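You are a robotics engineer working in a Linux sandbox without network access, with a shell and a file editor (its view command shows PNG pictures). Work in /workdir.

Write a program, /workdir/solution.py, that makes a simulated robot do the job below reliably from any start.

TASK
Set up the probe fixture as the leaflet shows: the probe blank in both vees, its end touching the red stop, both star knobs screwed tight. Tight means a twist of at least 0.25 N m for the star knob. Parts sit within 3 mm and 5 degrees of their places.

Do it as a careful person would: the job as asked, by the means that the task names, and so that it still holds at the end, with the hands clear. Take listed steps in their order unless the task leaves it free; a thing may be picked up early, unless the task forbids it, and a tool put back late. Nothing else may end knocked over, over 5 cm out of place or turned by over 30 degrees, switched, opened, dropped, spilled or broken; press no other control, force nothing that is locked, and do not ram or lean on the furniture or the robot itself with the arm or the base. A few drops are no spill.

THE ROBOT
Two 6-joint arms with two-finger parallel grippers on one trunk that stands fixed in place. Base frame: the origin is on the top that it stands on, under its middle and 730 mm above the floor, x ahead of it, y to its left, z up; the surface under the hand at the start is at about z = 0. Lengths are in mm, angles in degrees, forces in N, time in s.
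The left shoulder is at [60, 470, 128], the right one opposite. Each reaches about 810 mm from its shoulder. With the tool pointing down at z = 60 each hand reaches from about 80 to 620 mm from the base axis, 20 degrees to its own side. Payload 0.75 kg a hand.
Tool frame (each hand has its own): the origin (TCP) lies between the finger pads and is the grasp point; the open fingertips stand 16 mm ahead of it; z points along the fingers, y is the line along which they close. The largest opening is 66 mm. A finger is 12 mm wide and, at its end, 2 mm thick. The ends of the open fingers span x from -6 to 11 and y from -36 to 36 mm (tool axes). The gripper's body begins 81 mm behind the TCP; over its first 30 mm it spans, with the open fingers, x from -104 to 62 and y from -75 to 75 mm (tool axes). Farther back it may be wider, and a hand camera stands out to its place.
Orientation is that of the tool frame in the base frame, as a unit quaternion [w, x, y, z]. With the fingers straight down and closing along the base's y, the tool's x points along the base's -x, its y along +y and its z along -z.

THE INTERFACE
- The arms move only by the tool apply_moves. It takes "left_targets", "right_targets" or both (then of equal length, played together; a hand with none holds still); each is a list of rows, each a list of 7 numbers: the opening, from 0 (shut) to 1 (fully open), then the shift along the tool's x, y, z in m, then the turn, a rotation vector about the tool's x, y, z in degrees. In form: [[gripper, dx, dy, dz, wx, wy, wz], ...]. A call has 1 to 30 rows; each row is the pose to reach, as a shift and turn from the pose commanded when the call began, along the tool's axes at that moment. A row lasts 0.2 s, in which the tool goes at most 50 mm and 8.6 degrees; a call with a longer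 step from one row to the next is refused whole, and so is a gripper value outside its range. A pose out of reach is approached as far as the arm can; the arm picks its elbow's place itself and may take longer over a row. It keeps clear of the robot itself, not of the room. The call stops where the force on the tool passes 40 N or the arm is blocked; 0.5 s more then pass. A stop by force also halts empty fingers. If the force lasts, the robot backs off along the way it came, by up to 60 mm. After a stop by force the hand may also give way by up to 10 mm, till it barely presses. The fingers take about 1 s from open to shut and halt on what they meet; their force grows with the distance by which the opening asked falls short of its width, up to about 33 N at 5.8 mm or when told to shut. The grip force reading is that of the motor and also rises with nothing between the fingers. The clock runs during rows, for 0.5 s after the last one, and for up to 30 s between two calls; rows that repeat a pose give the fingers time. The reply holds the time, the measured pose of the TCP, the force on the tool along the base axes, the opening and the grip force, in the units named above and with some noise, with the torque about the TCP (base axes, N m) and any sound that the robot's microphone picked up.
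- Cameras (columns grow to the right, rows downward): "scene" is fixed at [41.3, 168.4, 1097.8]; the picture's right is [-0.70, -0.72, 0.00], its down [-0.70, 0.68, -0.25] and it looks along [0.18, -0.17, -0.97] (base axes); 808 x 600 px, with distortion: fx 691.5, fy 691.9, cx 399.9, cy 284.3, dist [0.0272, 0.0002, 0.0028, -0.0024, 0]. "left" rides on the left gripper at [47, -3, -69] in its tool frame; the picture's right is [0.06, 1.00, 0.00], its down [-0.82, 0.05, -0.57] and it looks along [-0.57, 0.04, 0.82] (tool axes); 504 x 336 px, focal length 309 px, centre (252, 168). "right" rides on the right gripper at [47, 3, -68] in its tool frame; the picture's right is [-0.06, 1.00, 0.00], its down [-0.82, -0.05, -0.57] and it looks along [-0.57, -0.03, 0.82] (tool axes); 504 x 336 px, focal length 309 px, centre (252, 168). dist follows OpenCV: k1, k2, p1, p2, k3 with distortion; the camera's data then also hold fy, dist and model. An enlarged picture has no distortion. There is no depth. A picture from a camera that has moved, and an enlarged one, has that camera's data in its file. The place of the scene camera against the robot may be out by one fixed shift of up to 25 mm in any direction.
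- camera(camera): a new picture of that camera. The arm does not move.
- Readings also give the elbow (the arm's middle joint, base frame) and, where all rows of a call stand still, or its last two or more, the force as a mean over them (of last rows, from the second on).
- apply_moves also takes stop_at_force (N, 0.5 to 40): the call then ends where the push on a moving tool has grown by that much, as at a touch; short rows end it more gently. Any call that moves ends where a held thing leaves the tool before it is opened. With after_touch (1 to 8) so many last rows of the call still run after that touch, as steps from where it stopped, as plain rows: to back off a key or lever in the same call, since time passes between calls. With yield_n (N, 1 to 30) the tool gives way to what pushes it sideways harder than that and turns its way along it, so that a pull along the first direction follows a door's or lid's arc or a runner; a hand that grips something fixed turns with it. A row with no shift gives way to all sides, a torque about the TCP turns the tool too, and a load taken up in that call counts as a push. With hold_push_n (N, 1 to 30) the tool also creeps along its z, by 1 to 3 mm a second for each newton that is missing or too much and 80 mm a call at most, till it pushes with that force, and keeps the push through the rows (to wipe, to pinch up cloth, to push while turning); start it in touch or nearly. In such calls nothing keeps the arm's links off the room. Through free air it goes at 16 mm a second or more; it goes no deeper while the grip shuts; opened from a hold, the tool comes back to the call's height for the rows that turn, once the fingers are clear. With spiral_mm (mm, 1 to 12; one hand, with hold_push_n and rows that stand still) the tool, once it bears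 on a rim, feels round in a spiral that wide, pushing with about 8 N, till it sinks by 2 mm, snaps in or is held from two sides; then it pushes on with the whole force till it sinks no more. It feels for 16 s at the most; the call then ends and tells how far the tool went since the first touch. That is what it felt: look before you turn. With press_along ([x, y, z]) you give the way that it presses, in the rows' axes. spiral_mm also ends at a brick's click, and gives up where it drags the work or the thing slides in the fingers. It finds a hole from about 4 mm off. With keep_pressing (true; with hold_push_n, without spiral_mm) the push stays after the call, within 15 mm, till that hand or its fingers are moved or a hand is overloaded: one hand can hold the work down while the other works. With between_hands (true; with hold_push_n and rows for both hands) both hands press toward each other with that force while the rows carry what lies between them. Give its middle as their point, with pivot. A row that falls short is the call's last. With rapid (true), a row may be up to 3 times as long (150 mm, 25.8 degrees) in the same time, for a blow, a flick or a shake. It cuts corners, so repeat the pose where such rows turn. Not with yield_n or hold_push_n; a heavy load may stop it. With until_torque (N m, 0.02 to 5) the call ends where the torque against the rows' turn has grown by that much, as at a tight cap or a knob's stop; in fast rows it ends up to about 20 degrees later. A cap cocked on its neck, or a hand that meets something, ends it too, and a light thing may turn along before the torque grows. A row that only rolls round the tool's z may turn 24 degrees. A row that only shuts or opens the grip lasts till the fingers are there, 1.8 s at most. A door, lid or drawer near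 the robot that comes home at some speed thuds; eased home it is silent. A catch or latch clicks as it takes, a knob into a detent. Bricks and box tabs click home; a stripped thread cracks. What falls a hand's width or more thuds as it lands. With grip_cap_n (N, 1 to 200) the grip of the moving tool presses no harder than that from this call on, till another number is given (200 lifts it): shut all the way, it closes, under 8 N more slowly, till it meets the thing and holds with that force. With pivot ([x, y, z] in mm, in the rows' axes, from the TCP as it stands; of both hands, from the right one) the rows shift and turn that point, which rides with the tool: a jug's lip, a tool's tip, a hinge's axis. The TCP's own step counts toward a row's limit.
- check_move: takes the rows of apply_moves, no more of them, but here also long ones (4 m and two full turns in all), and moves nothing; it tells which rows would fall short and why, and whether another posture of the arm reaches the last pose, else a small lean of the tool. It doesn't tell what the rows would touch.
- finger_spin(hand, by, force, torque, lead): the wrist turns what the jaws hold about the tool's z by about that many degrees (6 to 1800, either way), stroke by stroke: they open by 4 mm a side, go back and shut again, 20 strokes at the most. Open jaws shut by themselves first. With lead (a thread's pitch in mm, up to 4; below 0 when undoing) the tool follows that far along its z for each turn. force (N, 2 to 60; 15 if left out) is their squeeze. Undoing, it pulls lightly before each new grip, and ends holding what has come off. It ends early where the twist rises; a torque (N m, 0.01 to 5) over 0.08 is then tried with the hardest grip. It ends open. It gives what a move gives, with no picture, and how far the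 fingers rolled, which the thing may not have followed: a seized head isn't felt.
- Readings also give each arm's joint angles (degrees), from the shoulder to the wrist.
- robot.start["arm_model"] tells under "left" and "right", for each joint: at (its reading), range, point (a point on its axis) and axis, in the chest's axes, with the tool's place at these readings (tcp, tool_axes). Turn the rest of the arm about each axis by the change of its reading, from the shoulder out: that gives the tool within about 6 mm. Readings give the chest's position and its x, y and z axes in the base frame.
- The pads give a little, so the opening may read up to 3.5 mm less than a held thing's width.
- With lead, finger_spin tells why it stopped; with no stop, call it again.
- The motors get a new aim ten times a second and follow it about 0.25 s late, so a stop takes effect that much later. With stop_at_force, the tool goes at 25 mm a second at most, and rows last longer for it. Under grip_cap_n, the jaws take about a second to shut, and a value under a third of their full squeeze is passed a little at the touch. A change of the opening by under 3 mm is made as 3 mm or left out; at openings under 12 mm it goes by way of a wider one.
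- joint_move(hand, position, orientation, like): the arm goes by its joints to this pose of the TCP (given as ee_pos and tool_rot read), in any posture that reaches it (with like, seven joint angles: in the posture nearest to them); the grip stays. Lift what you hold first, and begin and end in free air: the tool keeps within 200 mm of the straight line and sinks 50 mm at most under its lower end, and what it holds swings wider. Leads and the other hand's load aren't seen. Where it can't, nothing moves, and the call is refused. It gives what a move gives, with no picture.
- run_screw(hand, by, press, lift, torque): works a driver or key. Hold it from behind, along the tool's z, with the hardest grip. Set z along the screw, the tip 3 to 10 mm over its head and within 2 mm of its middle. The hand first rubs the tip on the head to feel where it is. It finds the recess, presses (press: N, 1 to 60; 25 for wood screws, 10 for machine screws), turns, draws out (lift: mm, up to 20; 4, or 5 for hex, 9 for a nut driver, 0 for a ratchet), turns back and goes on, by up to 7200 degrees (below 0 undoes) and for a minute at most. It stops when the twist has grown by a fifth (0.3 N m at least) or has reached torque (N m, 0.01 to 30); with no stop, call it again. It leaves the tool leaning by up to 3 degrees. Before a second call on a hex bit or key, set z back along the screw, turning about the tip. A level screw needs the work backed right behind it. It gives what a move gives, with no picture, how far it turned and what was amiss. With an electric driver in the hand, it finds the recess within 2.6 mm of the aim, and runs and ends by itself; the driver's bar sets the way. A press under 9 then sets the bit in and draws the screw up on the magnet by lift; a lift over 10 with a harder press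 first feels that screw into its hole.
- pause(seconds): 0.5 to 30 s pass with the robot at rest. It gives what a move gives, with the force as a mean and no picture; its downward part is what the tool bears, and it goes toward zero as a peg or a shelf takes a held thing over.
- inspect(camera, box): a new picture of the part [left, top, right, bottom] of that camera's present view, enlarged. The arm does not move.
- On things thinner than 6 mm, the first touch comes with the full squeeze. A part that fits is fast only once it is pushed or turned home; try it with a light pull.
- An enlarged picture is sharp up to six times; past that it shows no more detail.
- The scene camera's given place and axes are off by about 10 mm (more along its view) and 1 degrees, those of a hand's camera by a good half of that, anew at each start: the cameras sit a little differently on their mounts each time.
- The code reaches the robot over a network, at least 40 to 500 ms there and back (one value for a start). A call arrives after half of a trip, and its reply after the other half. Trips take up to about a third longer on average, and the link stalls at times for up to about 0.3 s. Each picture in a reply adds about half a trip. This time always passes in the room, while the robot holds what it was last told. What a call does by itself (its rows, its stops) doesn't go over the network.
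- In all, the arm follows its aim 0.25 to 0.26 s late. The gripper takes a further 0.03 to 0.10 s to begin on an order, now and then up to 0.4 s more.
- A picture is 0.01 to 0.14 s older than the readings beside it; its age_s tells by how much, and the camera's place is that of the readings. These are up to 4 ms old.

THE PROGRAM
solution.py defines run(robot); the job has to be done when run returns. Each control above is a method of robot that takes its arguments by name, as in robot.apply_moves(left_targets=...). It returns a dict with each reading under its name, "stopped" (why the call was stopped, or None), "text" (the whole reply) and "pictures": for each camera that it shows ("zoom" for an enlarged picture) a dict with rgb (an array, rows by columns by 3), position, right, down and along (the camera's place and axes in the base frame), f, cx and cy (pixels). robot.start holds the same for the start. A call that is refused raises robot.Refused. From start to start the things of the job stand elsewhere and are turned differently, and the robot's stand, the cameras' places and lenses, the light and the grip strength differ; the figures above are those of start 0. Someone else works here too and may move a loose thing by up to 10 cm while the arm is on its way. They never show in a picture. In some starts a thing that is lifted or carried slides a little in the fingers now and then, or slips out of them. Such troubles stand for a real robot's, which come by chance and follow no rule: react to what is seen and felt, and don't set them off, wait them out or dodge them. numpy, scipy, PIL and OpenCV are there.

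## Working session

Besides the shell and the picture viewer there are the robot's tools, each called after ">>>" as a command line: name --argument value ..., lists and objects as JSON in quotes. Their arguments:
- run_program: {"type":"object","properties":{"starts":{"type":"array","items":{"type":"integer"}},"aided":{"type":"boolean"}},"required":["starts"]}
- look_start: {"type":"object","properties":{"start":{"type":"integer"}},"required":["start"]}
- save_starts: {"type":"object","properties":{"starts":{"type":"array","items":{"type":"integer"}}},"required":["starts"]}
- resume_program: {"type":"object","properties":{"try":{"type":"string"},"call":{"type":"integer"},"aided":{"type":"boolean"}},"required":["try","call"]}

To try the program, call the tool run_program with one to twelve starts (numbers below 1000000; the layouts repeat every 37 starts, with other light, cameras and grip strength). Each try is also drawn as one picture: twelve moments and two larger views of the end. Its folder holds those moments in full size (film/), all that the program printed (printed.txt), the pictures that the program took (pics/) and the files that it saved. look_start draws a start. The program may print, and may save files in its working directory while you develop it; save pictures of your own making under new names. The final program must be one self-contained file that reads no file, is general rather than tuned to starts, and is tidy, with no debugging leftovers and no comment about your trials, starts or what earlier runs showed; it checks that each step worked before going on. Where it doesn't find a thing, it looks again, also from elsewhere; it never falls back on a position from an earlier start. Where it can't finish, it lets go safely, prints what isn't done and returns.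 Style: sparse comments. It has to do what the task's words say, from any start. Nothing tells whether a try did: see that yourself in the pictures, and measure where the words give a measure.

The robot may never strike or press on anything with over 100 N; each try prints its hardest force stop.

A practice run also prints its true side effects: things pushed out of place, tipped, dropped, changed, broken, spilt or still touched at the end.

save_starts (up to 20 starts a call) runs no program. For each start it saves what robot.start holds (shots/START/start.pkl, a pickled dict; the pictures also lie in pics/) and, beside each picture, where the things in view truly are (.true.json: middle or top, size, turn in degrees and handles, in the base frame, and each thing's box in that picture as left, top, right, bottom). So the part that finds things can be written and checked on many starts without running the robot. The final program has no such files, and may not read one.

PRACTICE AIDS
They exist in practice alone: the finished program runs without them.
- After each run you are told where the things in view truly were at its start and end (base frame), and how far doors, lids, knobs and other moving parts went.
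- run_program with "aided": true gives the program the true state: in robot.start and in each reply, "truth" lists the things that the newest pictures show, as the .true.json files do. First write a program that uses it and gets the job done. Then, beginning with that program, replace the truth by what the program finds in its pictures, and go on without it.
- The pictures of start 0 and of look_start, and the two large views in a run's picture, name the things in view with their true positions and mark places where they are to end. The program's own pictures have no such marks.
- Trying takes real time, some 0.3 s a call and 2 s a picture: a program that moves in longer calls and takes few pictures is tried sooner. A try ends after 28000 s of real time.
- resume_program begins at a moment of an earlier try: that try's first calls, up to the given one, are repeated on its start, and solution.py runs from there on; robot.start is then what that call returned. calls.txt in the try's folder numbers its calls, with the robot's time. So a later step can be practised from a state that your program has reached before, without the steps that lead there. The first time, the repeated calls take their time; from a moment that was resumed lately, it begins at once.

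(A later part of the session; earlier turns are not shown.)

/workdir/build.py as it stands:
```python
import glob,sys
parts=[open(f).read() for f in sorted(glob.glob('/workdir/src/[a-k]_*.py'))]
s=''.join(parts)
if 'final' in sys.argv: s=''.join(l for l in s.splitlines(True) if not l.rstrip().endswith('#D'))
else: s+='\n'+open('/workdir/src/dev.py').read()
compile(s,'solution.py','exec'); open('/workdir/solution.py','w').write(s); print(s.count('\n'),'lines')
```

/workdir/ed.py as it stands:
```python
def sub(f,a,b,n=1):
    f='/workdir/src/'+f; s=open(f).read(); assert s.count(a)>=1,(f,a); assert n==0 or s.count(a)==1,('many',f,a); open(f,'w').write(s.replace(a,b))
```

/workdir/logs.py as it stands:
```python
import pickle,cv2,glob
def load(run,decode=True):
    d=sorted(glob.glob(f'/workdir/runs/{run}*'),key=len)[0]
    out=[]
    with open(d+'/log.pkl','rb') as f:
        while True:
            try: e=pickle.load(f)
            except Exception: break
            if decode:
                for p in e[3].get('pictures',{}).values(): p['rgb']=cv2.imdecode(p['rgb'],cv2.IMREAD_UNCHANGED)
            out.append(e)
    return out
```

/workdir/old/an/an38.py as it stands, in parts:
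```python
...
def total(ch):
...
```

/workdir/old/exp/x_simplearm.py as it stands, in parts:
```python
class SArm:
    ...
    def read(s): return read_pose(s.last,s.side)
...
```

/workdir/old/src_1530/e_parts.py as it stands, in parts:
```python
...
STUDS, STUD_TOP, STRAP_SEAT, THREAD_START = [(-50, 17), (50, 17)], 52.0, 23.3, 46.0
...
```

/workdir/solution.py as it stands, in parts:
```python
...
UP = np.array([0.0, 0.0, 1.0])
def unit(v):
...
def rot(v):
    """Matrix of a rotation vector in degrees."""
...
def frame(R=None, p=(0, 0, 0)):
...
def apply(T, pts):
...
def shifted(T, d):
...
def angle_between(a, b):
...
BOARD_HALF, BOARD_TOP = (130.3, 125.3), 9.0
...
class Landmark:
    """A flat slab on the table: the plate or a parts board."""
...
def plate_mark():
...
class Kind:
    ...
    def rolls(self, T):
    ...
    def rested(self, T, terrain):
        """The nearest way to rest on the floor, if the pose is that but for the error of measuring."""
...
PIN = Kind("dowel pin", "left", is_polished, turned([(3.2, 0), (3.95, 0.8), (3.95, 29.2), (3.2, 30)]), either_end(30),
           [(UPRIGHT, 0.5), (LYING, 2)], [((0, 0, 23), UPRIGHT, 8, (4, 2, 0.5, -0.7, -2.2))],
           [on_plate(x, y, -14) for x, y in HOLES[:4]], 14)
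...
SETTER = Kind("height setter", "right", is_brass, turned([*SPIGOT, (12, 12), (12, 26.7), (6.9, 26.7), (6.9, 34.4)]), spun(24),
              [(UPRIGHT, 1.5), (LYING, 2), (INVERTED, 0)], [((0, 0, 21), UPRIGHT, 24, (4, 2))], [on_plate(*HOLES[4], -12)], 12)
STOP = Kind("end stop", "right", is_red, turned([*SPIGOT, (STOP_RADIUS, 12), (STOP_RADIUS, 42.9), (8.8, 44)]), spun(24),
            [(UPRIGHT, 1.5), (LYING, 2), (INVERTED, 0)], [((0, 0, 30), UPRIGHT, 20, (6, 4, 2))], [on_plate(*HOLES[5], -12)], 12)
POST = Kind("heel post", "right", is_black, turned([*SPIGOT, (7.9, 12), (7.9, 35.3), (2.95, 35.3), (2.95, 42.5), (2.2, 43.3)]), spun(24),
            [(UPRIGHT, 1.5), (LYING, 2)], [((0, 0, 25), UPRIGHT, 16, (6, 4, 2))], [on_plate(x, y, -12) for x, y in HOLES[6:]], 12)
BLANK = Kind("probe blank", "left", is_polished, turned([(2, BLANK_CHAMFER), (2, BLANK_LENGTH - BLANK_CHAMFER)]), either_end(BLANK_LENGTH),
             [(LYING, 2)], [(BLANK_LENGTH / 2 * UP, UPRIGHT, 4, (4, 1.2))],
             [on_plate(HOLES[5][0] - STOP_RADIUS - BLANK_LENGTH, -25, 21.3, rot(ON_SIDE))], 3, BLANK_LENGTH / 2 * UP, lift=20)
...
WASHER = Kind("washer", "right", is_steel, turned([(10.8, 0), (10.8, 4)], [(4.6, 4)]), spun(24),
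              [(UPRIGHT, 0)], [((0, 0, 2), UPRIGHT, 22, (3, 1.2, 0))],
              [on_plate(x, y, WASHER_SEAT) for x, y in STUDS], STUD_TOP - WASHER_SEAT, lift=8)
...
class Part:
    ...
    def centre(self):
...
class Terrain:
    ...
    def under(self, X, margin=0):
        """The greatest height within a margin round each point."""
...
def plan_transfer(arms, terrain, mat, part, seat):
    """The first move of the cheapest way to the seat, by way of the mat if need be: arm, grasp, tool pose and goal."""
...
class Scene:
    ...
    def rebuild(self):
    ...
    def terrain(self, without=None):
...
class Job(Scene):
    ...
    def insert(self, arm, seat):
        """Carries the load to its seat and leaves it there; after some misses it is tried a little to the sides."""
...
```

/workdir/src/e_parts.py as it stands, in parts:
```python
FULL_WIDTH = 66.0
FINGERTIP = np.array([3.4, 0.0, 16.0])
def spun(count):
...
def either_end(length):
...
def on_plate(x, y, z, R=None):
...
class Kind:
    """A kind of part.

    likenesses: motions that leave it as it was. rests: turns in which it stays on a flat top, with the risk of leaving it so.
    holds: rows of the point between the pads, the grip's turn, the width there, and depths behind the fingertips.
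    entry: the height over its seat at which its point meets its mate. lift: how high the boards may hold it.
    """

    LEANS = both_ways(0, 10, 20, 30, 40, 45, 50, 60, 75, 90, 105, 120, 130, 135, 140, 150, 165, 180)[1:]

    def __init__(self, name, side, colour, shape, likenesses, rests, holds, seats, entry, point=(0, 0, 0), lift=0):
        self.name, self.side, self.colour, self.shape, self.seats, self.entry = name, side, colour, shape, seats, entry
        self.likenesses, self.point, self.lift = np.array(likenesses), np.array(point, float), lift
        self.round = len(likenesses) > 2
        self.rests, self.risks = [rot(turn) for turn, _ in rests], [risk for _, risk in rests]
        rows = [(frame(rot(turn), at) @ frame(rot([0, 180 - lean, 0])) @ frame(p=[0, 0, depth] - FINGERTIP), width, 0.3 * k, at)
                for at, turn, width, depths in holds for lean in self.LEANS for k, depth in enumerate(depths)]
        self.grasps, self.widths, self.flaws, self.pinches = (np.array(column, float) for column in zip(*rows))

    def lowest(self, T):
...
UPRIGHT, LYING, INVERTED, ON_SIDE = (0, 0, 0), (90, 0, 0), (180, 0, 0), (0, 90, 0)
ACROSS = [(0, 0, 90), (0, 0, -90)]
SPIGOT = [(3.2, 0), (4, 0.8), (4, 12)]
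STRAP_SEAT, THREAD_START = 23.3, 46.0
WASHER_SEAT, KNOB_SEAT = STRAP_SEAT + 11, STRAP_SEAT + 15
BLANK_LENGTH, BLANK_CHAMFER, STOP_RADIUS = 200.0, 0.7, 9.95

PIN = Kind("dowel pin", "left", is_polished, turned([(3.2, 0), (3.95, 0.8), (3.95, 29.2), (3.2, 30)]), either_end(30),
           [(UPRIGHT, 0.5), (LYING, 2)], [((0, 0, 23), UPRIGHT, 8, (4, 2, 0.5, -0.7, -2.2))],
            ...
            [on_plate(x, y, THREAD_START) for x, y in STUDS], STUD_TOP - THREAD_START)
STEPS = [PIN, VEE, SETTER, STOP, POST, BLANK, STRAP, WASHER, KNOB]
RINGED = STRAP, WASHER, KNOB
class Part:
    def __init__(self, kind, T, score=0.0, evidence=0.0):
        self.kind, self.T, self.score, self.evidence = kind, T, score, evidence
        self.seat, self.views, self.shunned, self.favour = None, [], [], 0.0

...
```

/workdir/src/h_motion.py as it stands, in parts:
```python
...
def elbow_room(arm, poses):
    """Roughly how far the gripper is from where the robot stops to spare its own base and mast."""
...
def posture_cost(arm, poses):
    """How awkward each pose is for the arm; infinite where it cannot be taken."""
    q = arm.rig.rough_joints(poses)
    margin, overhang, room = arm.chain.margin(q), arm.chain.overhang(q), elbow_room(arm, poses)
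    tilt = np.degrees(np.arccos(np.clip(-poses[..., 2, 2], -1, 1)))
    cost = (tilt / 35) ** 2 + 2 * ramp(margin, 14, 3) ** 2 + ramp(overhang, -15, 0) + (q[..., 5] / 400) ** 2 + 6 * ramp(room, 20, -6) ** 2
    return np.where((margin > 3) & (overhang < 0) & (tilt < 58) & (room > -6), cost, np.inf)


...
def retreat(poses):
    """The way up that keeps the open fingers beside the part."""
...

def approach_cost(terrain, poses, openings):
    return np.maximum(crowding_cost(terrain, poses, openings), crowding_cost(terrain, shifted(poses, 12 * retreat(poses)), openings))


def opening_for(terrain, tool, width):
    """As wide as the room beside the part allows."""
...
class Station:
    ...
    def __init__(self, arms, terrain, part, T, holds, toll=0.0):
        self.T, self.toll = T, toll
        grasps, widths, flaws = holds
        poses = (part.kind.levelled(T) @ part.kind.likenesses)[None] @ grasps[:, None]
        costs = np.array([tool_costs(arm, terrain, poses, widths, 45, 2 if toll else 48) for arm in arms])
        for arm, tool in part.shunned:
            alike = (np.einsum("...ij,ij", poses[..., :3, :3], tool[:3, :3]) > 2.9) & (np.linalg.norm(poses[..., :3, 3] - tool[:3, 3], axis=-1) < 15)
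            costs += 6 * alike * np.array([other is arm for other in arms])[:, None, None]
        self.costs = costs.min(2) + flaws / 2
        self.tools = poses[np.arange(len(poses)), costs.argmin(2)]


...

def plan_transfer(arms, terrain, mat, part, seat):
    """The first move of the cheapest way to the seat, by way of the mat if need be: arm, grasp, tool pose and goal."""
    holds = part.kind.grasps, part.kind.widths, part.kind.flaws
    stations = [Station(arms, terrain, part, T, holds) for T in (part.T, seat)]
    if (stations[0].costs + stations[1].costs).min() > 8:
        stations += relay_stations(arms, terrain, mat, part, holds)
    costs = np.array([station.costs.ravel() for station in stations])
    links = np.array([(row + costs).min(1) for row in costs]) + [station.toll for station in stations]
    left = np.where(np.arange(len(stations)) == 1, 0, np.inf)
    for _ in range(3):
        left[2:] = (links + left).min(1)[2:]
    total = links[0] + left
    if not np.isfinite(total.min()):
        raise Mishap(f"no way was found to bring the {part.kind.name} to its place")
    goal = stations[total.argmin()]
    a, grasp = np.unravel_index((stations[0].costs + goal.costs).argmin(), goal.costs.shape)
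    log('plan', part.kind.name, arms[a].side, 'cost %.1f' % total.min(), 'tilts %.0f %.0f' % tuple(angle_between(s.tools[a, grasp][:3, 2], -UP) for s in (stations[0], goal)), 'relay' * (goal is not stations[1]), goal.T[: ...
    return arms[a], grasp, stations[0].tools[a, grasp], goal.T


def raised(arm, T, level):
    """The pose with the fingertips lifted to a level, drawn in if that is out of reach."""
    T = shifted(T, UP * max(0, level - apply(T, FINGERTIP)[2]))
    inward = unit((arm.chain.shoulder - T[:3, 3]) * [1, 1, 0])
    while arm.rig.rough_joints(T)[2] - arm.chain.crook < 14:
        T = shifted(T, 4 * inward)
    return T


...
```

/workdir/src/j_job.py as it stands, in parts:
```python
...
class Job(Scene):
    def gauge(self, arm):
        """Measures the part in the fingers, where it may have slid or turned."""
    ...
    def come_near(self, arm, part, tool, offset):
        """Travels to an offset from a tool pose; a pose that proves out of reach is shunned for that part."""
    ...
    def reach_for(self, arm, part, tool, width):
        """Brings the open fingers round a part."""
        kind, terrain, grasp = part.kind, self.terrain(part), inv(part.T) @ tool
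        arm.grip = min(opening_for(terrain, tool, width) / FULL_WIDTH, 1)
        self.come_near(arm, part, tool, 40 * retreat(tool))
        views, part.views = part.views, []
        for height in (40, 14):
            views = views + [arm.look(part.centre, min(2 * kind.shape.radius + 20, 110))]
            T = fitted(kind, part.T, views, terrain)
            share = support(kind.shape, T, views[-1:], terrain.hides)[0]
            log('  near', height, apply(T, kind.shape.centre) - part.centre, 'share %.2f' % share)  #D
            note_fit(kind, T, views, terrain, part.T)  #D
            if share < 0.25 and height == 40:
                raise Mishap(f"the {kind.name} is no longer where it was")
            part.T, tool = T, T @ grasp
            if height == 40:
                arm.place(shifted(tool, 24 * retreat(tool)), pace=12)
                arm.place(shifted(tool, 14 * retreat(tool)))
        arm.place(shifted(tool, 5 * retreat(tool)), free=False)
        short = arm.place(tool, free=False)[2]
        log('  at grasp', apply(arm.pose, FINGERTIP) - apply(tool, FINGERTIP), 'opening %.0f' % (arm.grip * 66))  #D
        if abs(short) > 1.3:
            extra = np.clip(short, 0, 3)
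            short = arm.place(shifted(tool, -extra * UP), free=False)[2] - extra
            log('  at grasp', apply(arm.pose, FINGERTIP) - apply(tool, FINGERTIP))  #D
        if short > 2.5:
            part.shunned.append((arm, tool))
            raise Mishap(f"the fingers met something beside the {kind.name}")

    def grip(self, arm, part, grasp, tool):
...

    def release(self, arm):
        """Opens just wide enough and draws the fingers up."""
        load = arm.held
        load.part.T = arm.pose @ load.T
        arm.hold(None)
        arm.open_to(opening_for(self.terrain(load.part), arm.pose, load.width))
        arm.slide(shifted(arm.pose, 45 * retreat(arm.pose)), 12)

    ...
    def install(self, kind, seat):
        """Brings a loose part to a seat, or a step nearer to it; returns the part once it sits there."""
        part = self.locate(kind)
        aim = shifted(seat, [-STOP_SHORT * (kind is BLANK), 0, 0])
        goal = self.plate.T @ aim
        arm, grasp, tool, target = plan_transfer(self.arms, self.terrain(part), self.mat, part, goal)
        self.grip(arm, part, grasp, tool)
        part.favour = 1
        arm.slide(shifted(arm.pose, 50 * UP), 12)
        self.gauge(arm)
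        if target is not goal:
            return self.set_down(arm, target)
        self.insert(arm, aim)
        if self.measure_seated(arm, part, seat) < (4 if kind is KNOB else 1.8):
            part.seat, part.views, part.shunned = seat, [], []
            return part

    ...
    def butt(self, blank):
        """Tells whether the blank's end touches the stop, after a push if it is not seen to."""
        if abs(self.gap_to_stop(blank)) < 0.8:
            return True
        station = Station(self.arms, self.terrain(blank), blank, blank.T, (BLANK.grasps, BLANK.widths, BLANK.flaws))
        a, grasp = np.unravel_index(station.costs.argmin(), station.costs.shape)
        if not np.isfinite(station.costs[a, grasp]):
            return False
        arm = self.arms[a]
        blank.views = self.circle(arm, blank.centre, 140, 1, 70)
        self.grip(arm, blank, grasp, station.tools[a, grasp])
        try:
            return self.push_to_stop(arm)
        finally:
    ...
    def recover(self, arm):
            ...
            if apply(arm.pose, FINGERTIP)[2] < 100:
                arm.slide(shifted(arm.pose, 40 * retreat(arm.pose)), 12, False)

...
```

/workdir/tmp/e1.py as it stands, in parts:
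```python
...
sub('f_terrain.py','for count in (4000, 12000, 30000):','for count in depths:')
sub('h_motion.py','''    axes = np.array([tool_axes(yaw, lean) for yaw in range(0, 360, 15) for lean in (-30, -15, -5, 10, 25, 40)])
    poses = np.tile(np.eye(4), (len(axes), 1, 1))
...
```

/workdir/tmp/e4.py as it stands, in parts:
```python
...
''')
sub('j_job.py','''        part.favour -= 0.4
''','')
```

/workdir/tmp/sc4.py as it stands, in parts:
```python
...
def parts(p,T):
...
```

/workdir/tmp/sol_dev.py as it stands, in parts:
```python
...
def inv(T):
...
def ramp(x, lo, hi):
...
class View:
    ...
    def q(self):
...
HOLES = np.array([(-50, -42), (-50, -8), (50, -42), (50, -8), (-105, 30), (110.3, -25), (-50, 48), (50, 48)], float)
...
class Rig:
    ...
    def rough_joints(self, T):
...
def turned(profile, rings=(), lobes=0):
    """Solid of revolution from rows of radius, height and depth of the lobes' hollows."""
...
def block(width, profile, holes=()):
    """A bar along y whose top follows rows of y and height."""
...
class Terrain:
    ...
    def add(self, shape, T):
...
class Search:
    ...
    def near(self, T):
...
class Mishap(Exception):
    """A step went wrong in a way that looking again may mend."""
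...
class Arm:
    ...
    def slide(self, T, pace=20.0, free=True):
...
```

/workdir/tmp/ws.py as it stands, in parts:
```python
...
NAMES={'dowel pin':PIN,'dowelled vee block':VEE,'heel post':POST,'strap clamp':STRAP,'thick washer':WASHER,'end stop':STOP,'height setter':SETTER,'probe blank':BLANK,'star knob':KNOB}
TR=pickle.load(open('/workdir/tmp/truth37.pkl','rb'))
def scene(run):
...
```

```bash
cd /workdir && export OMP_NUM_THREADS=1 && cat > tmp/mc0.py <<'EOF'
"""makes plausible poses of dropped parts on the surveyed scenes"""
__name__='x'; exec(open('/workdir/tmp/ws.py').read())
RUNS=['017_start%d'%s for s in (0,1,4,9,10,14,22,28,30,32,34,36)]+['015_start16']
def light(run):
    S,sw,true=scene(run); out=[]; tr=TR[int(run.split('start')[1])%37]
    for k,c,tilt in true:
        yaw=min((t for t in tr if NAMES.get(t['name']) is k),key=lambda t:np.linalg.norm(t['centre']-c),default=dict(yaw=0))['yaw']
        R=rot([0,0,yaw])@(rot([0,90,0]) if k is BLANK else rot([tilt or 0,0,0])); out.append((k.name,frame(R,c-R@k.shape.centre)))
    while sum(n=='star knob' for n,T in out)<2: out.append(('star knob',frame(p=S.boards[1].T[:3,3]+[20+50*sum(n=='star knob' for n,T in out),-80,9])))
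    return dict(marks=[(m.name,m.place) for m in S.boards+[S.plate]],leaflets=S.leaflets,mat=S.mat,start=pickle.load(open(f'/workdir/tmp/sv_{run}.pkl','rb'))['start'],parts=out)
pickle.dump({r:light(r) for r in RUNS},open('/workdir/tmp/light.pkl','wb'))
EOF
python tmp/mc0.py; cat > tmp/mc.py <<'EOF'
import sys,types,pickle,os; sys.path.insert(0,'/workdir')
exec(open('/workdir/solution.py').read())
KINDS={k.name:k for k in STEPS}; LIGHTS=pickle.load(open('/workdir/tmp/light.pkl','rb')); said=[]
def log(*a): said.append(a)
_S={}
def staged(run,step):
    D=LIGHTS[run]
    if run not in _S:
        S=_S[run]=Job(types.SimpleNamespace(start=D['start']))
        for name,place in D['marks']:
            m=plate_mark() if name=='plate' else Landmark(name,BOARD_HALF,BOARD_TOP,is_wood); m.place=place
            if name=='plate': S.plate=m
            else: S.boards.append(m)
        S.leaflets,S.mat=D['leaflets'],D['mat']; S.rebuild()
    S=_S[run]; S.parts=[Part(KINDS[n],T,.7) for n,T in D['parts']]
    for k,(kind,seat) in enumerate((kind,seat) for kind in STEPS for seat in kind.seats):
        part=next((p for p in S.parts if p.kind is kind and p.seat is None),None)
        if part is None: part=Part(kind,S.plate.T@seat,.7); S.parts.append(part)
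        if k==step: return S,part,S.plate.T@seat
        part.T,part.seat=S.plate.T@seat,seat
def settle(kind,t,R,c,rng):
    X0=kind.shape.skin[::max(1,len(kind.shape.skin)//500)]-kind.shape.centre; X0=X0-unit_rows(X0)*0.9
    def height(R,c):
        X=X0@R.T; return (t.under(X+c)-X[:,2]).max()
    h=height(R,c)
    for k in range(500):
        s=1 if k<300 else .3
        R2,c2=rot(rng.normal(0,3*s*min(1,25/kind.shape.radius),3))@R,c+rng.normal(0,.7*s,3)*[1,1,0]; h2=height(R2,c2)
        if h2<h-.02: R,c,h=R2,c2,h2
    return R,np.r_[c[:2],h],height
def unit_rows(X): return X/np.linalg.norm(X,axis=1,keepdims=True)
def dropped(S,part,goal,rng):
    kind,t=part.kind,S.terrain(part); u=rng.random()**2
    c=part.centre+(apply(goal,kind.shape.centre)-part.centre)*u+rng.normal(0,25,3)
    R=rot([0,0,rng.uniform(0,360)])@(kind.rests[rng.integers(len(kind.rests))] if kind not in(PIN,STOP,POST,SETTER) else rot([90,0,0]))
    R,c,height=settle(kind,t,R,c,rng); how='fell'
    if kind.rolls(frame(R)) and kind is not BLANK and kind is not WASHER and rng.random()<.7:
        way=unit(np.cross(R[:,2],UP))*rng.choice([-1,1]); far=rng.exponential(90)
        for _ in range(int(far)):
            h=height(R,c+way)
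            if h>c[2]+2:
                how='wall'
                if rng.random()<.7:
                    for _ in range(150):
                        R2,c2=rot([0,0,rng.normal(0,4)])@R,c+way*rng.uniform(0,1)
                        if height(R2,c2)<c[2]+.3 and np.linalg.norm(c2-c)>0 and _<40: R,c=R2,c2
                break
            c=np.r_[(c+way)[:2],h]
        R,c,height=settle(kind,t,R,c,rng)
    T=frame(R,c-R@kind.shape.centre); flat=kind.rested(T,t)
    return (shifted(T,.9*UP) if flat is None else flat),how
def planned(case):
    run,step,T,how=case; S,part,goal=staged(run,step); part.T=T; t0=time.process_time()
    try: plan_transfer(S.arms,S.terrain(part),S.mat,part,goal); c=float(said[-1][3].split()[1])
    except Mishap: c=np.inf
    return S,part,c,time.process_time()-t0
if __name__=='__main__':
    if sys.argv[1]=='make':
        rng=np.random.default_rng(1); cases=[]
        for k in range(510):
            run,step=list(LIGHTS)[k%13],k%17; S,part,goal=staged(run,step); T,how=dropped(S,part,goal,rng)
            if apply(T,part.kind.shape.centre)[2]<75: cases.append((run,step,T,how))
        pickle.dump(cases,open('/workdir/tmp/mc.pkl','wb')); print(len(cases))
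    else:
        cases=pickle.load(open('/workdir/tmp/mc.pkl','rb'))
        ids=range(int(sys.argv[2]),len(cases),2) if sys.argv[1]=='half' else map(int,sys.argv[2:]); n=0
        for k in ids:
            S,part,c,dt=planned(cases[k]); n+=1
            if c>25 or sys.argv[1]!='half': print(k,part.kind.name.split()[-1],cases[k][3],part.centre.round().astype(int).tolist(),'t%.0f'%angle_between(part.T[:3,2],UP),'c%.0f %.0fs'%(c,dt),end=' | ',flush=True)
        print(n,'done')
EOF
time python tmp/mc.py make
```

```text
509
real	1m9.717s
user	1m8.831s
sys	0m0.567s
```

```bash
cd /workdir && export OMP_NUM_THREADS=1; (timeout 570 python tmp/mc.py half 0 > tmp/o1.txt 2>&1 &) ; timeout 570 python tmp/mc.py half 1 > tmp/o2.txt 2>&1; sleep 5; cat tmp/o1.txt; echo; cat tmp/o2.txt
```

```text
26 post wall [267, -22, 8] t90 cinf 2s | 40 setter wall [385, 34, 56] t59 cinf 2s | 52 pin wall [249, 234, 4] t90 cinf 5s | 58 stop fell [471, 75, 10] t90 cinf 4s | 94 post wall [425, -116, 8] t90 cinf 4s | 110 post wall [416, -85, 30] t90 cinf 4s | 112 blank fell [336, 181, 34] t96 cinf 1s | 122 pin fell [134, 721, 4] t90 cinf 5s | 126 stop wall [321, -209, 10] t90 cinf 4s | 128 post wall [418, -172, 8] t90 cinf 4s | 138 pin wall [288, 282, 13] t90 cinf 5s | 144 post wall [439, -286, 17] t90 cinf 4s | 170 pin wall [375, 240, 4] t90 cinf 5s | 172 pin fell [196, 442, 13] t90 cinf 5s | 188 pin wall [366, 107, 4] t90 cinf 6s | 194 stop fell [475, -348, 19] t90 cinf 4s | 204 pin fell [169, 391, 4] t90 cinf 6s | 206 pin wall [384, 184, 4] t90 cinf 5s | 212 post fell [379, -228, 17] t90 cinf 3s | 214 blank fell [421, 115, 24] t90 cinf 1s | 226 setter wall [379, -165, 12] t58 cinf 4s | 228 post wall [266, -118, 8] t90 cinf 4s | 254 pin wall [256, 234, 4] t90 cinf 6s | 288 pin wall [282, 193, 4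] t90 cinf 4s | 306 pin wall [285, 283, 13] t90 cinf 6s | 314 post wall [291, 82, 30] t90 cinf 3s | 324 pin wall [338, 165, 4] t90 cinf 5s | 330 post wall [447, -88, 30] t90 cinf 4s | 342 pin wall [173, 481, 4] t90 cinf 6s | 348 post wall [426, -278, 17] t90 cinf 4s | 362 setter wall [365, -221, 12] t59 cinf 3s | 364 post wall [440, -341, 17] t90 cinf 4s | 368 clamp fell [424, -1, 33] t90 cinf 5s | 380 stop fell [87, 57, 10] t90 cinf 4s | 390 pin wall [274, 434, 13] t90 cinf 6s | 398 post wall [274, -181, 8] t90 cinf 4s | 
9 post wall [227, -83, 30] t90 cinf 3s | 25 post wall [363, -223, 12] t67 cinf 4s | 27 blank fell [400, 232, 2] t90 cinf 1s | 43 post fell [448, -126, 8] t90 cinf 2s | 69 pin wall [313, 146, 4] t90 cinf 4s | 77 post wall [380, 6, 30] t90 cinf 4s | 95 blank fell [382, 327, 11] t90 cinf 1s | 105 pin wall [360, 191, 4] t90 cinf 6s | 111 post wall [469, -291, 8] t90 cinf 4s | 127 post fell [471, -124, 8] t90 cinf 3s | 129 blank fell [469, 191, 11] t90 cinf 1s | 161 post wall [273, -127, 8] t90 cinf 4s | 213 post wall [312, -52, 30] t90 cinf 4s | 221 pin wall [157, 413, 4] t90 cinf 5s | 229 post wall [324, -293, 17] t90 cinf 3s | 241 block fell [312, 184, 48] t90 cinf 8s | 245 post wall [401, -459, 17] t90 cinf 3s | 255 pin wall [183, 346, 4] t90 cinf 4s | 263 post wall [346, -44, 8] t90 cinf 3s | 265 clamp fell [416, -105, 33] t90 cinf 5s | 277 setter fell [354, -162, 12] t90 cinf 3s | 289 pin fell [324, 494, 4] t90 cinf 5s | 297 post wall [391, -122, 30] t90 cinf 3s | 329 stop wall [447, -5, 10] t90 cinf 4s | 331 post wall [451, -261, 15] t90 cinf 4s | 345 setter wall [347, -304, 21] t90 cinf 2s | 365 post wall [261, -213, 17] t90 cinf 4s | 375 pin wall [379, 290, 13] t90 cinf 5s | 395 block fell [414, 150, 14] t90 cinf 10s | 399 post wall [353, -389, 8]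 t90 cinf 4s | 
```

```bash
cd /workdir && cat > tmp/e5.py <<'EOF'
from ed import sub
s=open('/workdir/src/e_parts.py').read()
a=s.index('PIN = Kind('); b=s.index('STEPS = [')
s=s[:a]+'''

def endwise(length, *sides):
    """Holds on the two ends of a round part, so far beside its axis."""
    return [((side, 0, length / 2), LYING, length, (3, 1)) for side in sides]


PIN = Kind("dowel pin", "left", is_polished, turned([(3.2, 0), (3.95, 0.8), (3.95, 29.2), (3.2, 30)]), either_end(30),
           [(UPRIGHT, 0.5), (LYING, 2)], [((0, 0, 23), UPRIGHT, 8, (4, 2, 0.5, -0.7, -2.2))], endwise(30, 0, 3.5),
           [on_plate(x, y, -14) for x, y in HOLES[:4]], 14)
VEE = Kind("vee block", "left", is_steel,
           block(28.1, [(-26, 22), (-3.45, 22), (0, 18.5), (3.45, 22), (26, 22)], [(-17, 5.05), (17, 5.05)]), spun(2),
           [(UPRIGHT, 0), (ON_SIDE, 0), (LYING, 0.5), (INVERTED, 0)],
           [((0, 0, 13), turn, 28, (5, 2)) for turn in ACROSS] + [((0, 0, 13), UPRIGHT, 52, (5, 2))],
           [((0, y, 11), turn, 28, (2,)) for turn in ACROSS for y in (-15, 15)] + [((x, 8, 11), LYING, 22, (4,)) for x in (-6, 6)],
           [on_plate(x, -25, 0) for x in (-50, 50)], 16)
SETTER = Kind("height setter", "right", is_brass, turned([*SPIGOT, (12, 12), (12, 26.7), (6.9, 26.7), (6.9, 34.4)]), spun(24),
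              [(UPRIGHT, 1.5), (LYING, 2), (INVERTED, 0)], [((0, 0, 21), UPRIGHT, 24, (4, 2))],
              endwise(34.4, 0) + [((0, 0, 6), UPRIGHT, 8, (2, 0))], [on_plate(*HOLES[4], -12)], 12)
STOP = Kind("end stop", "right", is_red, turned([*SPIGOT, (STOP_RADIUS, 12), (STOP_RADIUS, 42.9), (8.8, 44)]), spun(24),
            [(UPRIGHT, 1.5), (LYING, 2), (INVERTED, 0)], [((0, 0, 30), UPRIGHT, 20, (6, 4, 2))],
            endwise(44, 0) + [((0, 0, z), UPRIGHT, width, (3, 1)) for z, width in ((5, 8), (19, 20), (38, 20))], [on_plate(*HOLES[5], -12)], 12)
POST = Kind("heel post", "right", is_black, turned([*SPIGOT, (7.9, 12), (7.9, 35.3), (2.95, 35.3), (2.95, 42.5), (2.2, 43.3)]), spun(24),
            [(UPRIGHT, 1.5), (LYING, 2)], [((0, 0, 25), UPRIGHT, 16, (6, 4, 2))],
            endwise(43.3, 0) + [((0, 0, z), UPRIGHT, width, (3, 1)) for z, width in ((5, 8), (17, 16), (31, 16))],
            [on_plate(x, y, -12) for x, y in HOLES[6:]], 12)
BLANK = Kind("probe blank", "left", is_polished, turned([(2, BLANK_CHAMFER), (2, BLANK_LENGTH - BLANK_CHAMFER)]), either_end(BLANK_LENGTH),
             [(LYING, 2)], [(BLANK_LENGTH / 2 * UP, UPRIGHT, 4, (4, 1.2))], [(z * UP, UPRIGHT, 4, (1.2, 0.5)) for z in (100, 85, 65, 40)],
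             [on_plate(HOLES[5][0] - STOP_RADIUS - BLANK_LENGTH, -25, 21.3, rot(ON_SIDE))], 3, BLANK_LENGTH / 2 * UP, lift=20)
STRAP = Kind("strap clamp", "right", is_blue, block(21.8, [(-44.9, 4.4), (-23, 11), (44.9, 11)], [(4, 4.4), (35.7, 3.8)]), spun(1),
             [(UPRIGHT, 0), (INVERTED, 0), (ON_SIDE, 0), ((0, -90, 0), 0), ((-90, 0, 0), 2)],
             [((0, 4, 6), turn, 22, (3, 1)) for turn in ACROSS] + [((0, 0, 5.5), (turn, 0, 0), 11, (3,)) for turn in (-90, 90)],
             [((0, y, 5.5), turn, width, (2,)) for y in (-18, 22, 38) for turn, width in ((ACROSS[0], 22), (ACROSS[1], 22), (LYING, 11))],
             [on_plate(x, y - 4, STRAP_SEAT) for x, y in STUDS], STUD_TOP - STRAP_SEAT, (0, 4, 0))
WASHER = Kind("washer", "right", is_steel, turned([(10.8, 0), (10.8, 4)], [(4.6, 4)]), spun(24),
              [(UPRIGHT, 0), (LYING, 4)], [((0, 0, 2), UPRIGHT, 22, (3, 1.2, 0))], endwise(4, 6),
              [on_plate(x, y, WASHER_SEAT) for x, y in STUDS], STUD_TOP - WASHER_SEAT, lift=8)
KNOB = Kind("star knob", "right", is_black,
            turned([(8.9, 0), (8.9, 9.5), (14, 9.5, 0.9), (19.9, 12.7, 2.2), (19.9, 22.6, 2.2), (16.4, 25, 1.5)], [(6.6, 25), (4.7, 25), (4.7, 0), (8.8, 0)], 7),
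            spun(24), [(UPRIGHT, 0), ((45, 0, 0), 1), (LYING, 4), (INVERTED, 0)], [((0, 0, 18), UPRIGHT, 40, (6, 3))], endwise(25, 4),
            [on_plate(x, y, THREAD_START) for x, y in STUDS], STUD_TOP - THREAD_START)
'''.replace("[(UPRIGHT, 0), (LYING, 4)], [((0, 0, 2), UPRIGHT, 22, (3, 1.2, 0))], endwise(4, 6),","[(UPRIGHT, 0)], [((0, 0, 2), UPRIGHT, 22, (3, 1.2, 0))], [],")+s[b:]
open('/workdir/src/e_parts.py','w').write(s)
sub('e_parts.py','''    holds: rows of the point between the pads, the grip's turn, the width there, and depths behind the fingertips.
''','''    holds: rows of the point between the pads, the grip's turn, the width there, and depths behind the fingertips.
    spare: more such rows, for a part that is hemmed in.
''')
sub('e_parts.py','rests, holds, seats, entry, point','rests, holds, spare, seats, entry, point')
sub('e_parts.py','''                for at, turn, width, depths in holds for lean in self.LEANS for k, depth in enumerate(depths)]
        self.grasps, self.widths, self.flaws, self.pinches = (np.array(column, float) for column in zip(*rows))
''','''                for at, turn, width, depths in holds + spare for lean in self.LEANS for k, depth in enumerate(depths)]
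        self.grasps, self.widths, self.flaws, self.pinches = (np.array(column, float) for column in zip(*rows))
        self.usual = len(self.LEANS) * sum(len(depths) for *_, depths in holds)
        self.flaws[self.usual:] += 3

    def holds(self, spare=False):
        return tuple(column[:None if spare else self.usual] for column in (self.grasps, self.widths, self.flaws))
''')
sub('j_job.py','(BLANK.grasps, BLANK.widths, BLANK.flaws))','BLANK.holds())')
sub('h_motion.py','''def plan_transfer(arms, terrain, mat, part, seat):
    """The first move of the cheapest way to the seat, by way of the mat if need be: arm, grasp, tool pose and goal."""
    holds = part.kind.grasps, part.kind.widths, part.kind.flaws
''','''def plan_transfer(arms, terrain, mat, part, seat, spare=False):
    """The first move of the cheapest way to the seat, by way of the mat if need be: arm, grasp, tool pose and goal."""
    holds = part.kind.holds(spare)
''')
sub('h_motion.py','''    if (stations[0].costs + stations[1].costs).min() > 8:
''','''    if (stations[0].costs + stations[1].costs).min() > 8 and np.isfinite(stations[0].costs).any():
''')
sub('h_motion.py','''    if not np.isfinite(total.min()):
''','''    if total.min() > 22 and not spare:
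        return plan_transfer(arms, terrain, mat, part, seat, True)
    if not np.isfinite(total.min()):
''')
EOF
python tmp/e5.py; python build.py; export OMP_NUM_THREADS=1; A=$(cat tmp/o1.txt | tr '|' '\n' | awk '{print $1}' | tr '\n' ' '); B=$(cat tmp/o2.txt | tr '|' '\n' | awk '{print $1}' | tr '\n' ' '); echo $A $B > tmp/bad.txt; (timeout 570 python tmp/mc.py ids $A > tmp/o3.txt 2>&1 &) ; timeout 570 python tmp/mc.py ids $B > tmp/o4.txt 2>&1; sleep 45; cat tmp/o3.txt tmp/o4.txt | tr '|' '\n' | grep inf | tr '\n' '|';  cat tmp/o3.txt tmp/o4.txt | tr '|' '\n' | grep -v inf | awk '{print $(NF-1),$NF}' | tr '\n' '|'
```

```text
2249 lines
 122 pin fell [134, 721, 4] t90 cinf 2s | 172 pin fell [196, 442, 13] t90 cinf 1s | 254 pin wall [256, 234, 4] t90 cinf 2s | 342 pin wall [173, 481, 4] t90 cinf 1s | 221 pin wall [157, 413, 4] t90 cinf 1s | 263 post wall [346, -44, 8] t90 cinf 1s |c15 14s|c14 10s|c17 11s|c10 17s|c14 15s|c16 17s|c11 5s|c9 16s|c14 16s|c15 12s|c15 15s|c17 12s|c16 12s|c18 16s|c18 11s|c15 12s|c17 15s|c5 1s|c11 11s|c15 16s|c15 12s|c14 12s|c17 15s|c16 11s|c14 16s|c17 16s|c14 10s|c13 16s|c26 11s|c17 14s|c14 11s|c13 15s|c15 15s|c5 1s|c17 14s|c16 11s|c18 17s|c4 1s|c18 12s|c18 15s|c15 14s|c8 1s|c15 17s|c13 16s|c14 15s|c11 14s|c17 16s|c19 11s|c25 13s|c14 11s|c16 11s|c13 17s|c14 17s|c13 15s|c13 10s|c16 14s|c18 11s|c14 17s|c17 14s|30 done|
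```

```bash
cd /workdir && cat > tmp/e6.py <<'EOF'
from ed import sub
sub('h_motion.py','''    cost = (tilt / 35) ** 2 + 2 * ramp(margin, 14, 3) ** 2 + ramp(overhang, -15, 0) + (q[..., 5] / 400) ** 2 + 6 * ramp(room, 20, -6) ** 2
    return np.where((margin > 3) & (overhang < 0) & (tilt < 58) & (room > -6), cost, np.inf)
''','''    cost = (tilt / 35) ** 2 + 2 * ramp(margin, 14, 3) ** 2 + ramp(overhang, -15, 0) + (q[..., 5] / 400) ** 2 + 15 * ramp(room, 20, -22) ** 2
    return np.where((margin > 3) & (overhang < 0) & (tilt < 58) & (room > -22), cost, np.inf)
''')
sub('h_motion.py','''def approach_cost(''','''def way_out(arm, T):
    """The way to leave a pose: up, or back along the fingers where the robot's own body is near."""
    return max((retreat(T), -T[:3, 2]), key=lambda way: min(elbow_room(arm, shifted(T, 40 * way)), 15))


def approach_cost(''')
sub('h_motion.py','''    """The pose with the fingertips lifted to a level, drawn in if that is out of reach."""
    T = shifted(T, UP * max(0, level - apply(T, FINGERTIP)[2]))
    inward = unit((arm.chain.shoulder - T[:3, 3]) * [1, 1, 0])
    while arm.rig.rough_joints(T)[2] - arm.chain.crook < 14:
        T = shifted(T, 4 * inward)
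    return T
''','''    """The pose with the fingertips lifted to a level, drawn in or out if that is too far from the shoulder or too near."""
    lift, inward = max(0, level - apply(T, FINGERTIP)[2]), unit((arm.chain.shoulder - T[:3, 3]) * [1, 1, 0])
    poses = np.array([shifted(T, lift * UP - out * inward) for out in np.arange(0, lift + 1, 5)])
    T = poses[np.minimum(elbow_room(arm, poses), 20).argmax()]
    while arm.rig.rough_joints(T)[2] - arm.chain.crook < 14:
        T = shifted(T, 4 * inward)
    return T
''')
sub('h_motion.py','costs += 6 * alike','costs += 8 * alike')
sub('j_job.py','''        kind, terrain, grasp = part.kind, self.terrain(part), inv(part.T) @ tool
        arm.grip = min(opening_for(terrain, tool, width) / FULL_WIDTH, 1)
        self.come_near(arm, part, tool, 40 * retreat(tool))
''','''        kind, terrain, grasp, way = part.kind, self.terrain(part), inv(part.T) @ tool, way_out(arm, tool)
        arm.grip = min(opening_for(terrain, tool, width) / FULL_WIDTH, 1)
        self.come_near(arm, part, tool, 40 * way)
''')
sub('j_job.py','''            if share < 0.25 and height == 40:
                raise''','''            if share < part.faintest and height == 40:
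                part.faintest = 0.6 * share
                raise''')
sub('j_job.py','''                arm.place(shifted(tool, 24 * retreat(tool)), pace=12)
                arm.place(shifted(tool, 14 * retreat(tool)))
        arm.place(shifted(tool, 5 * retreat(tool)), free=False)
''','''                arm.place(shifted(tool, 24 * way), pace=12)
                arm.place(shifted(tool, 14 * way))
        arm.place(shifted(tool, 5 * way), free=False)
''')
sub('j_job.py','arm.slide(shifted(arm.pose, 45 * retreat(arm.pose)), 12)','arm.slide(shifted(arm.pose, 45 * way_out(arm, arm.pose)), 12)')
sub('j_job.py','arm.slide(shifted(arm.pose, 40 * retreat(arm.pose)), 12, False)','arm.slide(shifted(arm.pose, 40 * way_out(arm, arm.pose)), 12, False)')
sub('j_job.py','''        arm, grasp, tool, target = plan_transfer(self.arms, self.terrain(part), self.mat, part, goal)
        self.grip(arm, part, grasp, tool)
        part.favour = 1
        arm.slide(shifted(arm.pose, 50 * UP), 12)
        self.gauge(arm)
''','''        arm, target = self.fetch(part, goal)
''')
sub('j_job.py','''    def release(self, arm):''','''    def fetch(self, part, goal):
        """Picks a part up for its way to a goal; returns the arm and where to take the part next."""
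        for _ in range(6):
            arm, grasp, tool, target = plan_transfer(self.arms, self.terrain(part), self.mat, part, goal)
            with contextlib.suppress(OutOfReach):
                self.grip(arm, part, grasp, tool)
            if arm.held:
                part.favour = 1
                arm.slide(shifted(arm.pose, 50 * (UP if self.bare.under(part.centre, 6) else way_out(arm, arm.pose))), 12)
                self.gauge(arm)
                return arm, target
            if not part.views:
                break
        raise Mishap(f"the {part.kind.name} is out of reach")

    def release(self, arm):''')
sub('e_parts.py','self.seat, self.views, self.shunned, self.favour = None, [], [], 0.0','self.seat, self.views, self.shunned, self.favour, self.faintest = None, [], [], 0.0, 0.25')
EOF
python tmp/e6.py; python build.py; python lint.py | grep -v "unused local"; grep -c missed runs/018_start*/log.txt | tr '\n' ' '; grep -h -B12 "missed" runs/018_start{2,3,5,6,7,8,11,16,22,30}/log.txt | grep " plan \|missed" | cut -c1-90 | head -40
```

```text
2267 lines
never read: ['__getattr__', 'better', 'call', 'cover', 'marks', 'shifts']
runs/018_start11/log.txt:1 runs/018_start16/log.txt:6 runs/018_start2/log.txt:4 runs/018_start22/log.txt:4 runs/018_start3/log.txt:1 runs/018_start30/log.txt:4 runs/018_start31/log.txt:5 runs/018_start32/log.txt:0 runs/018_start5/log.txt:2 runs/018_start6/log.txt:0 runs/018_start7/log.txt:1 runs/018_start8/log.txt:1 214|376 plan dowel pin left cost 0.1 tilts 0 0  [302.34  29.77   8.  ]
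233|404   missed
319|549 plan height setter right cost 4.7 tilts 40 40  [404.91 152.03  10.  ]
340|584   missed
561|950 plan strap clamp right cost 0.1 tilts 0 0  [321.15  20.53  45.3 ]
580|978   missed
589|989   missed
114|212 plan dowel pin left cost 0.0 tilts 0 0  [214.21 -24.48   8.  ]
133|239   missed
364|608 plan heel post right cost 6.5 tilts 40 50  [262.31 182.34  10.  ]
395|661   missed
524|876 plan strap clamp left cost 1.2 tilts 20 20  [361.39 144.58  45.3 ]
545|907   missed
390|620 plan heel post right cost 2.2 tilts 30 30  [311.78 139.97  10.  ]
410|651   missed
177|334 plan dowel pin left cost 0.0 tilts 0 0  [350.83  67.56   8.  ]
196|363   missed
571|1072 plan strap clamp right cost 0.5 tilts 9 10  [336.29 -45.72  45.3 ]
590|1099   missed
135|239   missed
149|253   missed
162|268   missed
171|278   missed
216|350   missed
793|1261 plan washer right cost 1.0 tilts 10 10  [373.97  21.46  56.3 ]
814|1288   missed
112|208 plan dowel pin left cost 2.0 tilts 30 30  [472.51 -53.93   8.  ]
131|232   missed
151|261 plan dowel pin left cost 3.5 tilts 30 30  [440.31 -64.85   8.  ]
170|287   missed
449|742   missed
555|926 plan heel post left cost 5.0 tilts 45 45  [355.12  11.99  10.  ]
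574|954   missed
112|222 plan dowel pin left cost 0.0 tilts 0 0  [232.1  115.19   8.  ]
131|248   missed
306|526 plan height setter right cost 2.0 tilts 30 30  [176.27 186.55  10.  ]
325|558   missed
356|610 plan end stop left cost 3.5 tilts 40 40  [392.3  134.26  10.  ]
376|641   missed
646|1104   missed
```

```bash
cd /workdir && cat > tmp/e7.py <<'EOF'
from ed import sub
sub('j_job.py','''            with contextlib.suppress(OutOfReach):
                self.grip(arm, part, grasp, tool)
            if arm.held:
                part.favour = 1
                arm.slide(shifted(arm.pose, 50 * (UP if self.bare.under(part.centre, 6) else way_out(arm, arm.pose))), 12)
                self.gauge(arm)
                return arm, target
            if not part.views:
                break
        raise Mishap(f"the {part.kind.name} is out of reach")
''','''            try:
                self.grip(arm, part, grasp, tool)
            except OutOfReach:
                part.shunned.append((arm, tool))
                if part.views:
                    continue
                raise
            part.favour = 1
            arm.slide(shifted(arm.pose, 50 * (UP if self.bare.under(part.centre, 6) else way_out(arm, arm.pose))), 12)
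            self.gauge(arm)
            return arm, target
        raise Mishap(f"the {part.kind.name} is out of reach")
''')
EOF
python tmp/e7.py; python build.py; cat > tmp/q11.py <<'EOF'
import sys,re,glob,collections; sys.path.insert(0,'/workdir')
from logs import load
C=collections.Counter(); W={}
for d in sorted(glob.glob(f'/workdir/runs/{sys.argv[1]}_*')):
    run=d.split('/')[-1]
    for n,name,kw,r in load(run,False):
        if 'text' in r:
            for l in r['text'].split('\n'):
                k=re.sub(r'\[[^\]]*\]','[]',l); k=re.sub(r'-?\d+\.?\d*','#',k)[:170]
                C[name,k]+=1; W.setdefault((name,k),set()).add(run[9:])
for (name,k),c in sorted(C.items(),key=lambda x:x[1]):
    if c<400 and name!='start' and not k.startswith(('left_','right_','chest','time_s')): print(c,name,k,sorted(W[name,k])[:5])
EOF
python tmp/q11.py 018 | cut -c1-260 | head -40; grep -h -A1 "turned.*stopped" runs/018_start{2,11}/log.txt | cut -c1-250
```

```text
2269 lines
1 apply_moves stopped in row # (left hand): the held thing left the tool; the commanded pose is now the measured one ['8']
16 apply_moves stopped in row # (right hand): the torque grew by the amount asked; the commanded pose is now the measured one ['11', '16', '2', '22', '3']
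16 apply_moves left hand out of reach, approached as far as the arm can: row # (row #: the arm would meet the robot's body; short by # mm and # degrees) ['32']
24 apply_moves stopped in row # (left hand): the torque grew by the amount asked; the commanded pose is now the measured one ['11', '16', '2', '22', '3']
776|1328     turned 94 False stopped in row 9 (left hand): the torque grew by the amount asked; the commanded pose is now the measured one [-0.1, 0.09, -0.24] [-1.3, 0.6, 0.0] [-0.41  0.07 -0.68]
781|1334   stroke [0.21 0.59 0.82] w 38.6 [-0.21, 0.24, -0.03] [-3.1, 2.3, -0.4]
782|1340     turned 31 True stopped in row 15 (left hand): the torque grew by the amount asked; the commanded pose is now the measured one [0.04, 0.18, -0.19] [2.1, -1.0, 3.6] [-0.14  0.59  1.6 ]
789|1350   seated star knob [ 0.11 -0.08 -0.3 ] tilt 0.6 [0.89 0.83 0.76 0.83 0.47 0.89]
--
861|1495     turned 99 False stopped in row 10 (right hand): the torque grew by the amount asked; the commanded pose is now the measured one [-0.06, 0.17, -0.2] [1.5, 1.7, 0.5] [-0.02 -0.18 -0.85]
866|1502   stroke [1.6  0.6  2.97] w 38.4 [-0.15, -0.02, -0.06] [4.4, 6.7, -3.8]
867|1506     turned 22 True stopped in row 11 (right hand): the torque grew by the amount asked; the commanded pose is now the measured one [0.06, 0.12, -0.14] [0.4, 0.8, 0.0] [1.34 0.26 2.58]
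874|1516   seated star knob [ 0.09 -0.15  0.11] tilt 0.4 [0.9  0.89 0.68 0.49 0.54 0.9 ]
--
748|1406     turned 93 False stopped in row 9 (left hand): the torque grew by the amount asked; the commanded pose is now the measured one [-0.33, 0.12, -0.16] [-1.9, 1.7, -1.3] [-1.79  0.47 -0.75]
753|1413   stroke [-0.1  -0.79  0.92] w 38.2 [-0.14, -0.05, 0.04] [0.1, -1.2, -4.9]
754|1418     turned 27 True stopped in row 13 (left hand): the torque grew by the amount asked; the commanded pose is now the measured one [-0.06, -0.01, -0.08] [-0.6, 0.1, -0.2] [-0.18  0.01  0.7 ]
761|1429   seated star knob [-0.09  0.11 -0.08] tilt 0.3 [0.9  0.9  0.81 0.64 0.57 0.9 ]
--
833|1589     turned 96 False stopped in row 9 (right hand): the torque grew by the amount asked; the commanded pose is now the measured one [-0.12, -0.12, -0.21] [0.6, 1.2, 3.1] [ 0.07 -0.33  0.04]
838|1596   stroke [-0.38 -1.05 -0.37] w 38.6 [-0.02, 0.12, 0.01] [1.7, 3.1, 1.9]
839|1602     turned 24 True stopped in row 12 (right hand): the torque grew by the amount asked; the commanded pose is now the measured one [0.14, 0.01, -0.09] [0.3, 0.8, 1.5] [-1.01 -0.29 -0.23]
846|1613   seated star knob [ 0.09 -0.08  0.16] tilt 0.3 [0.88 0.87 0.86 0.85 0.46 0.88]
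```

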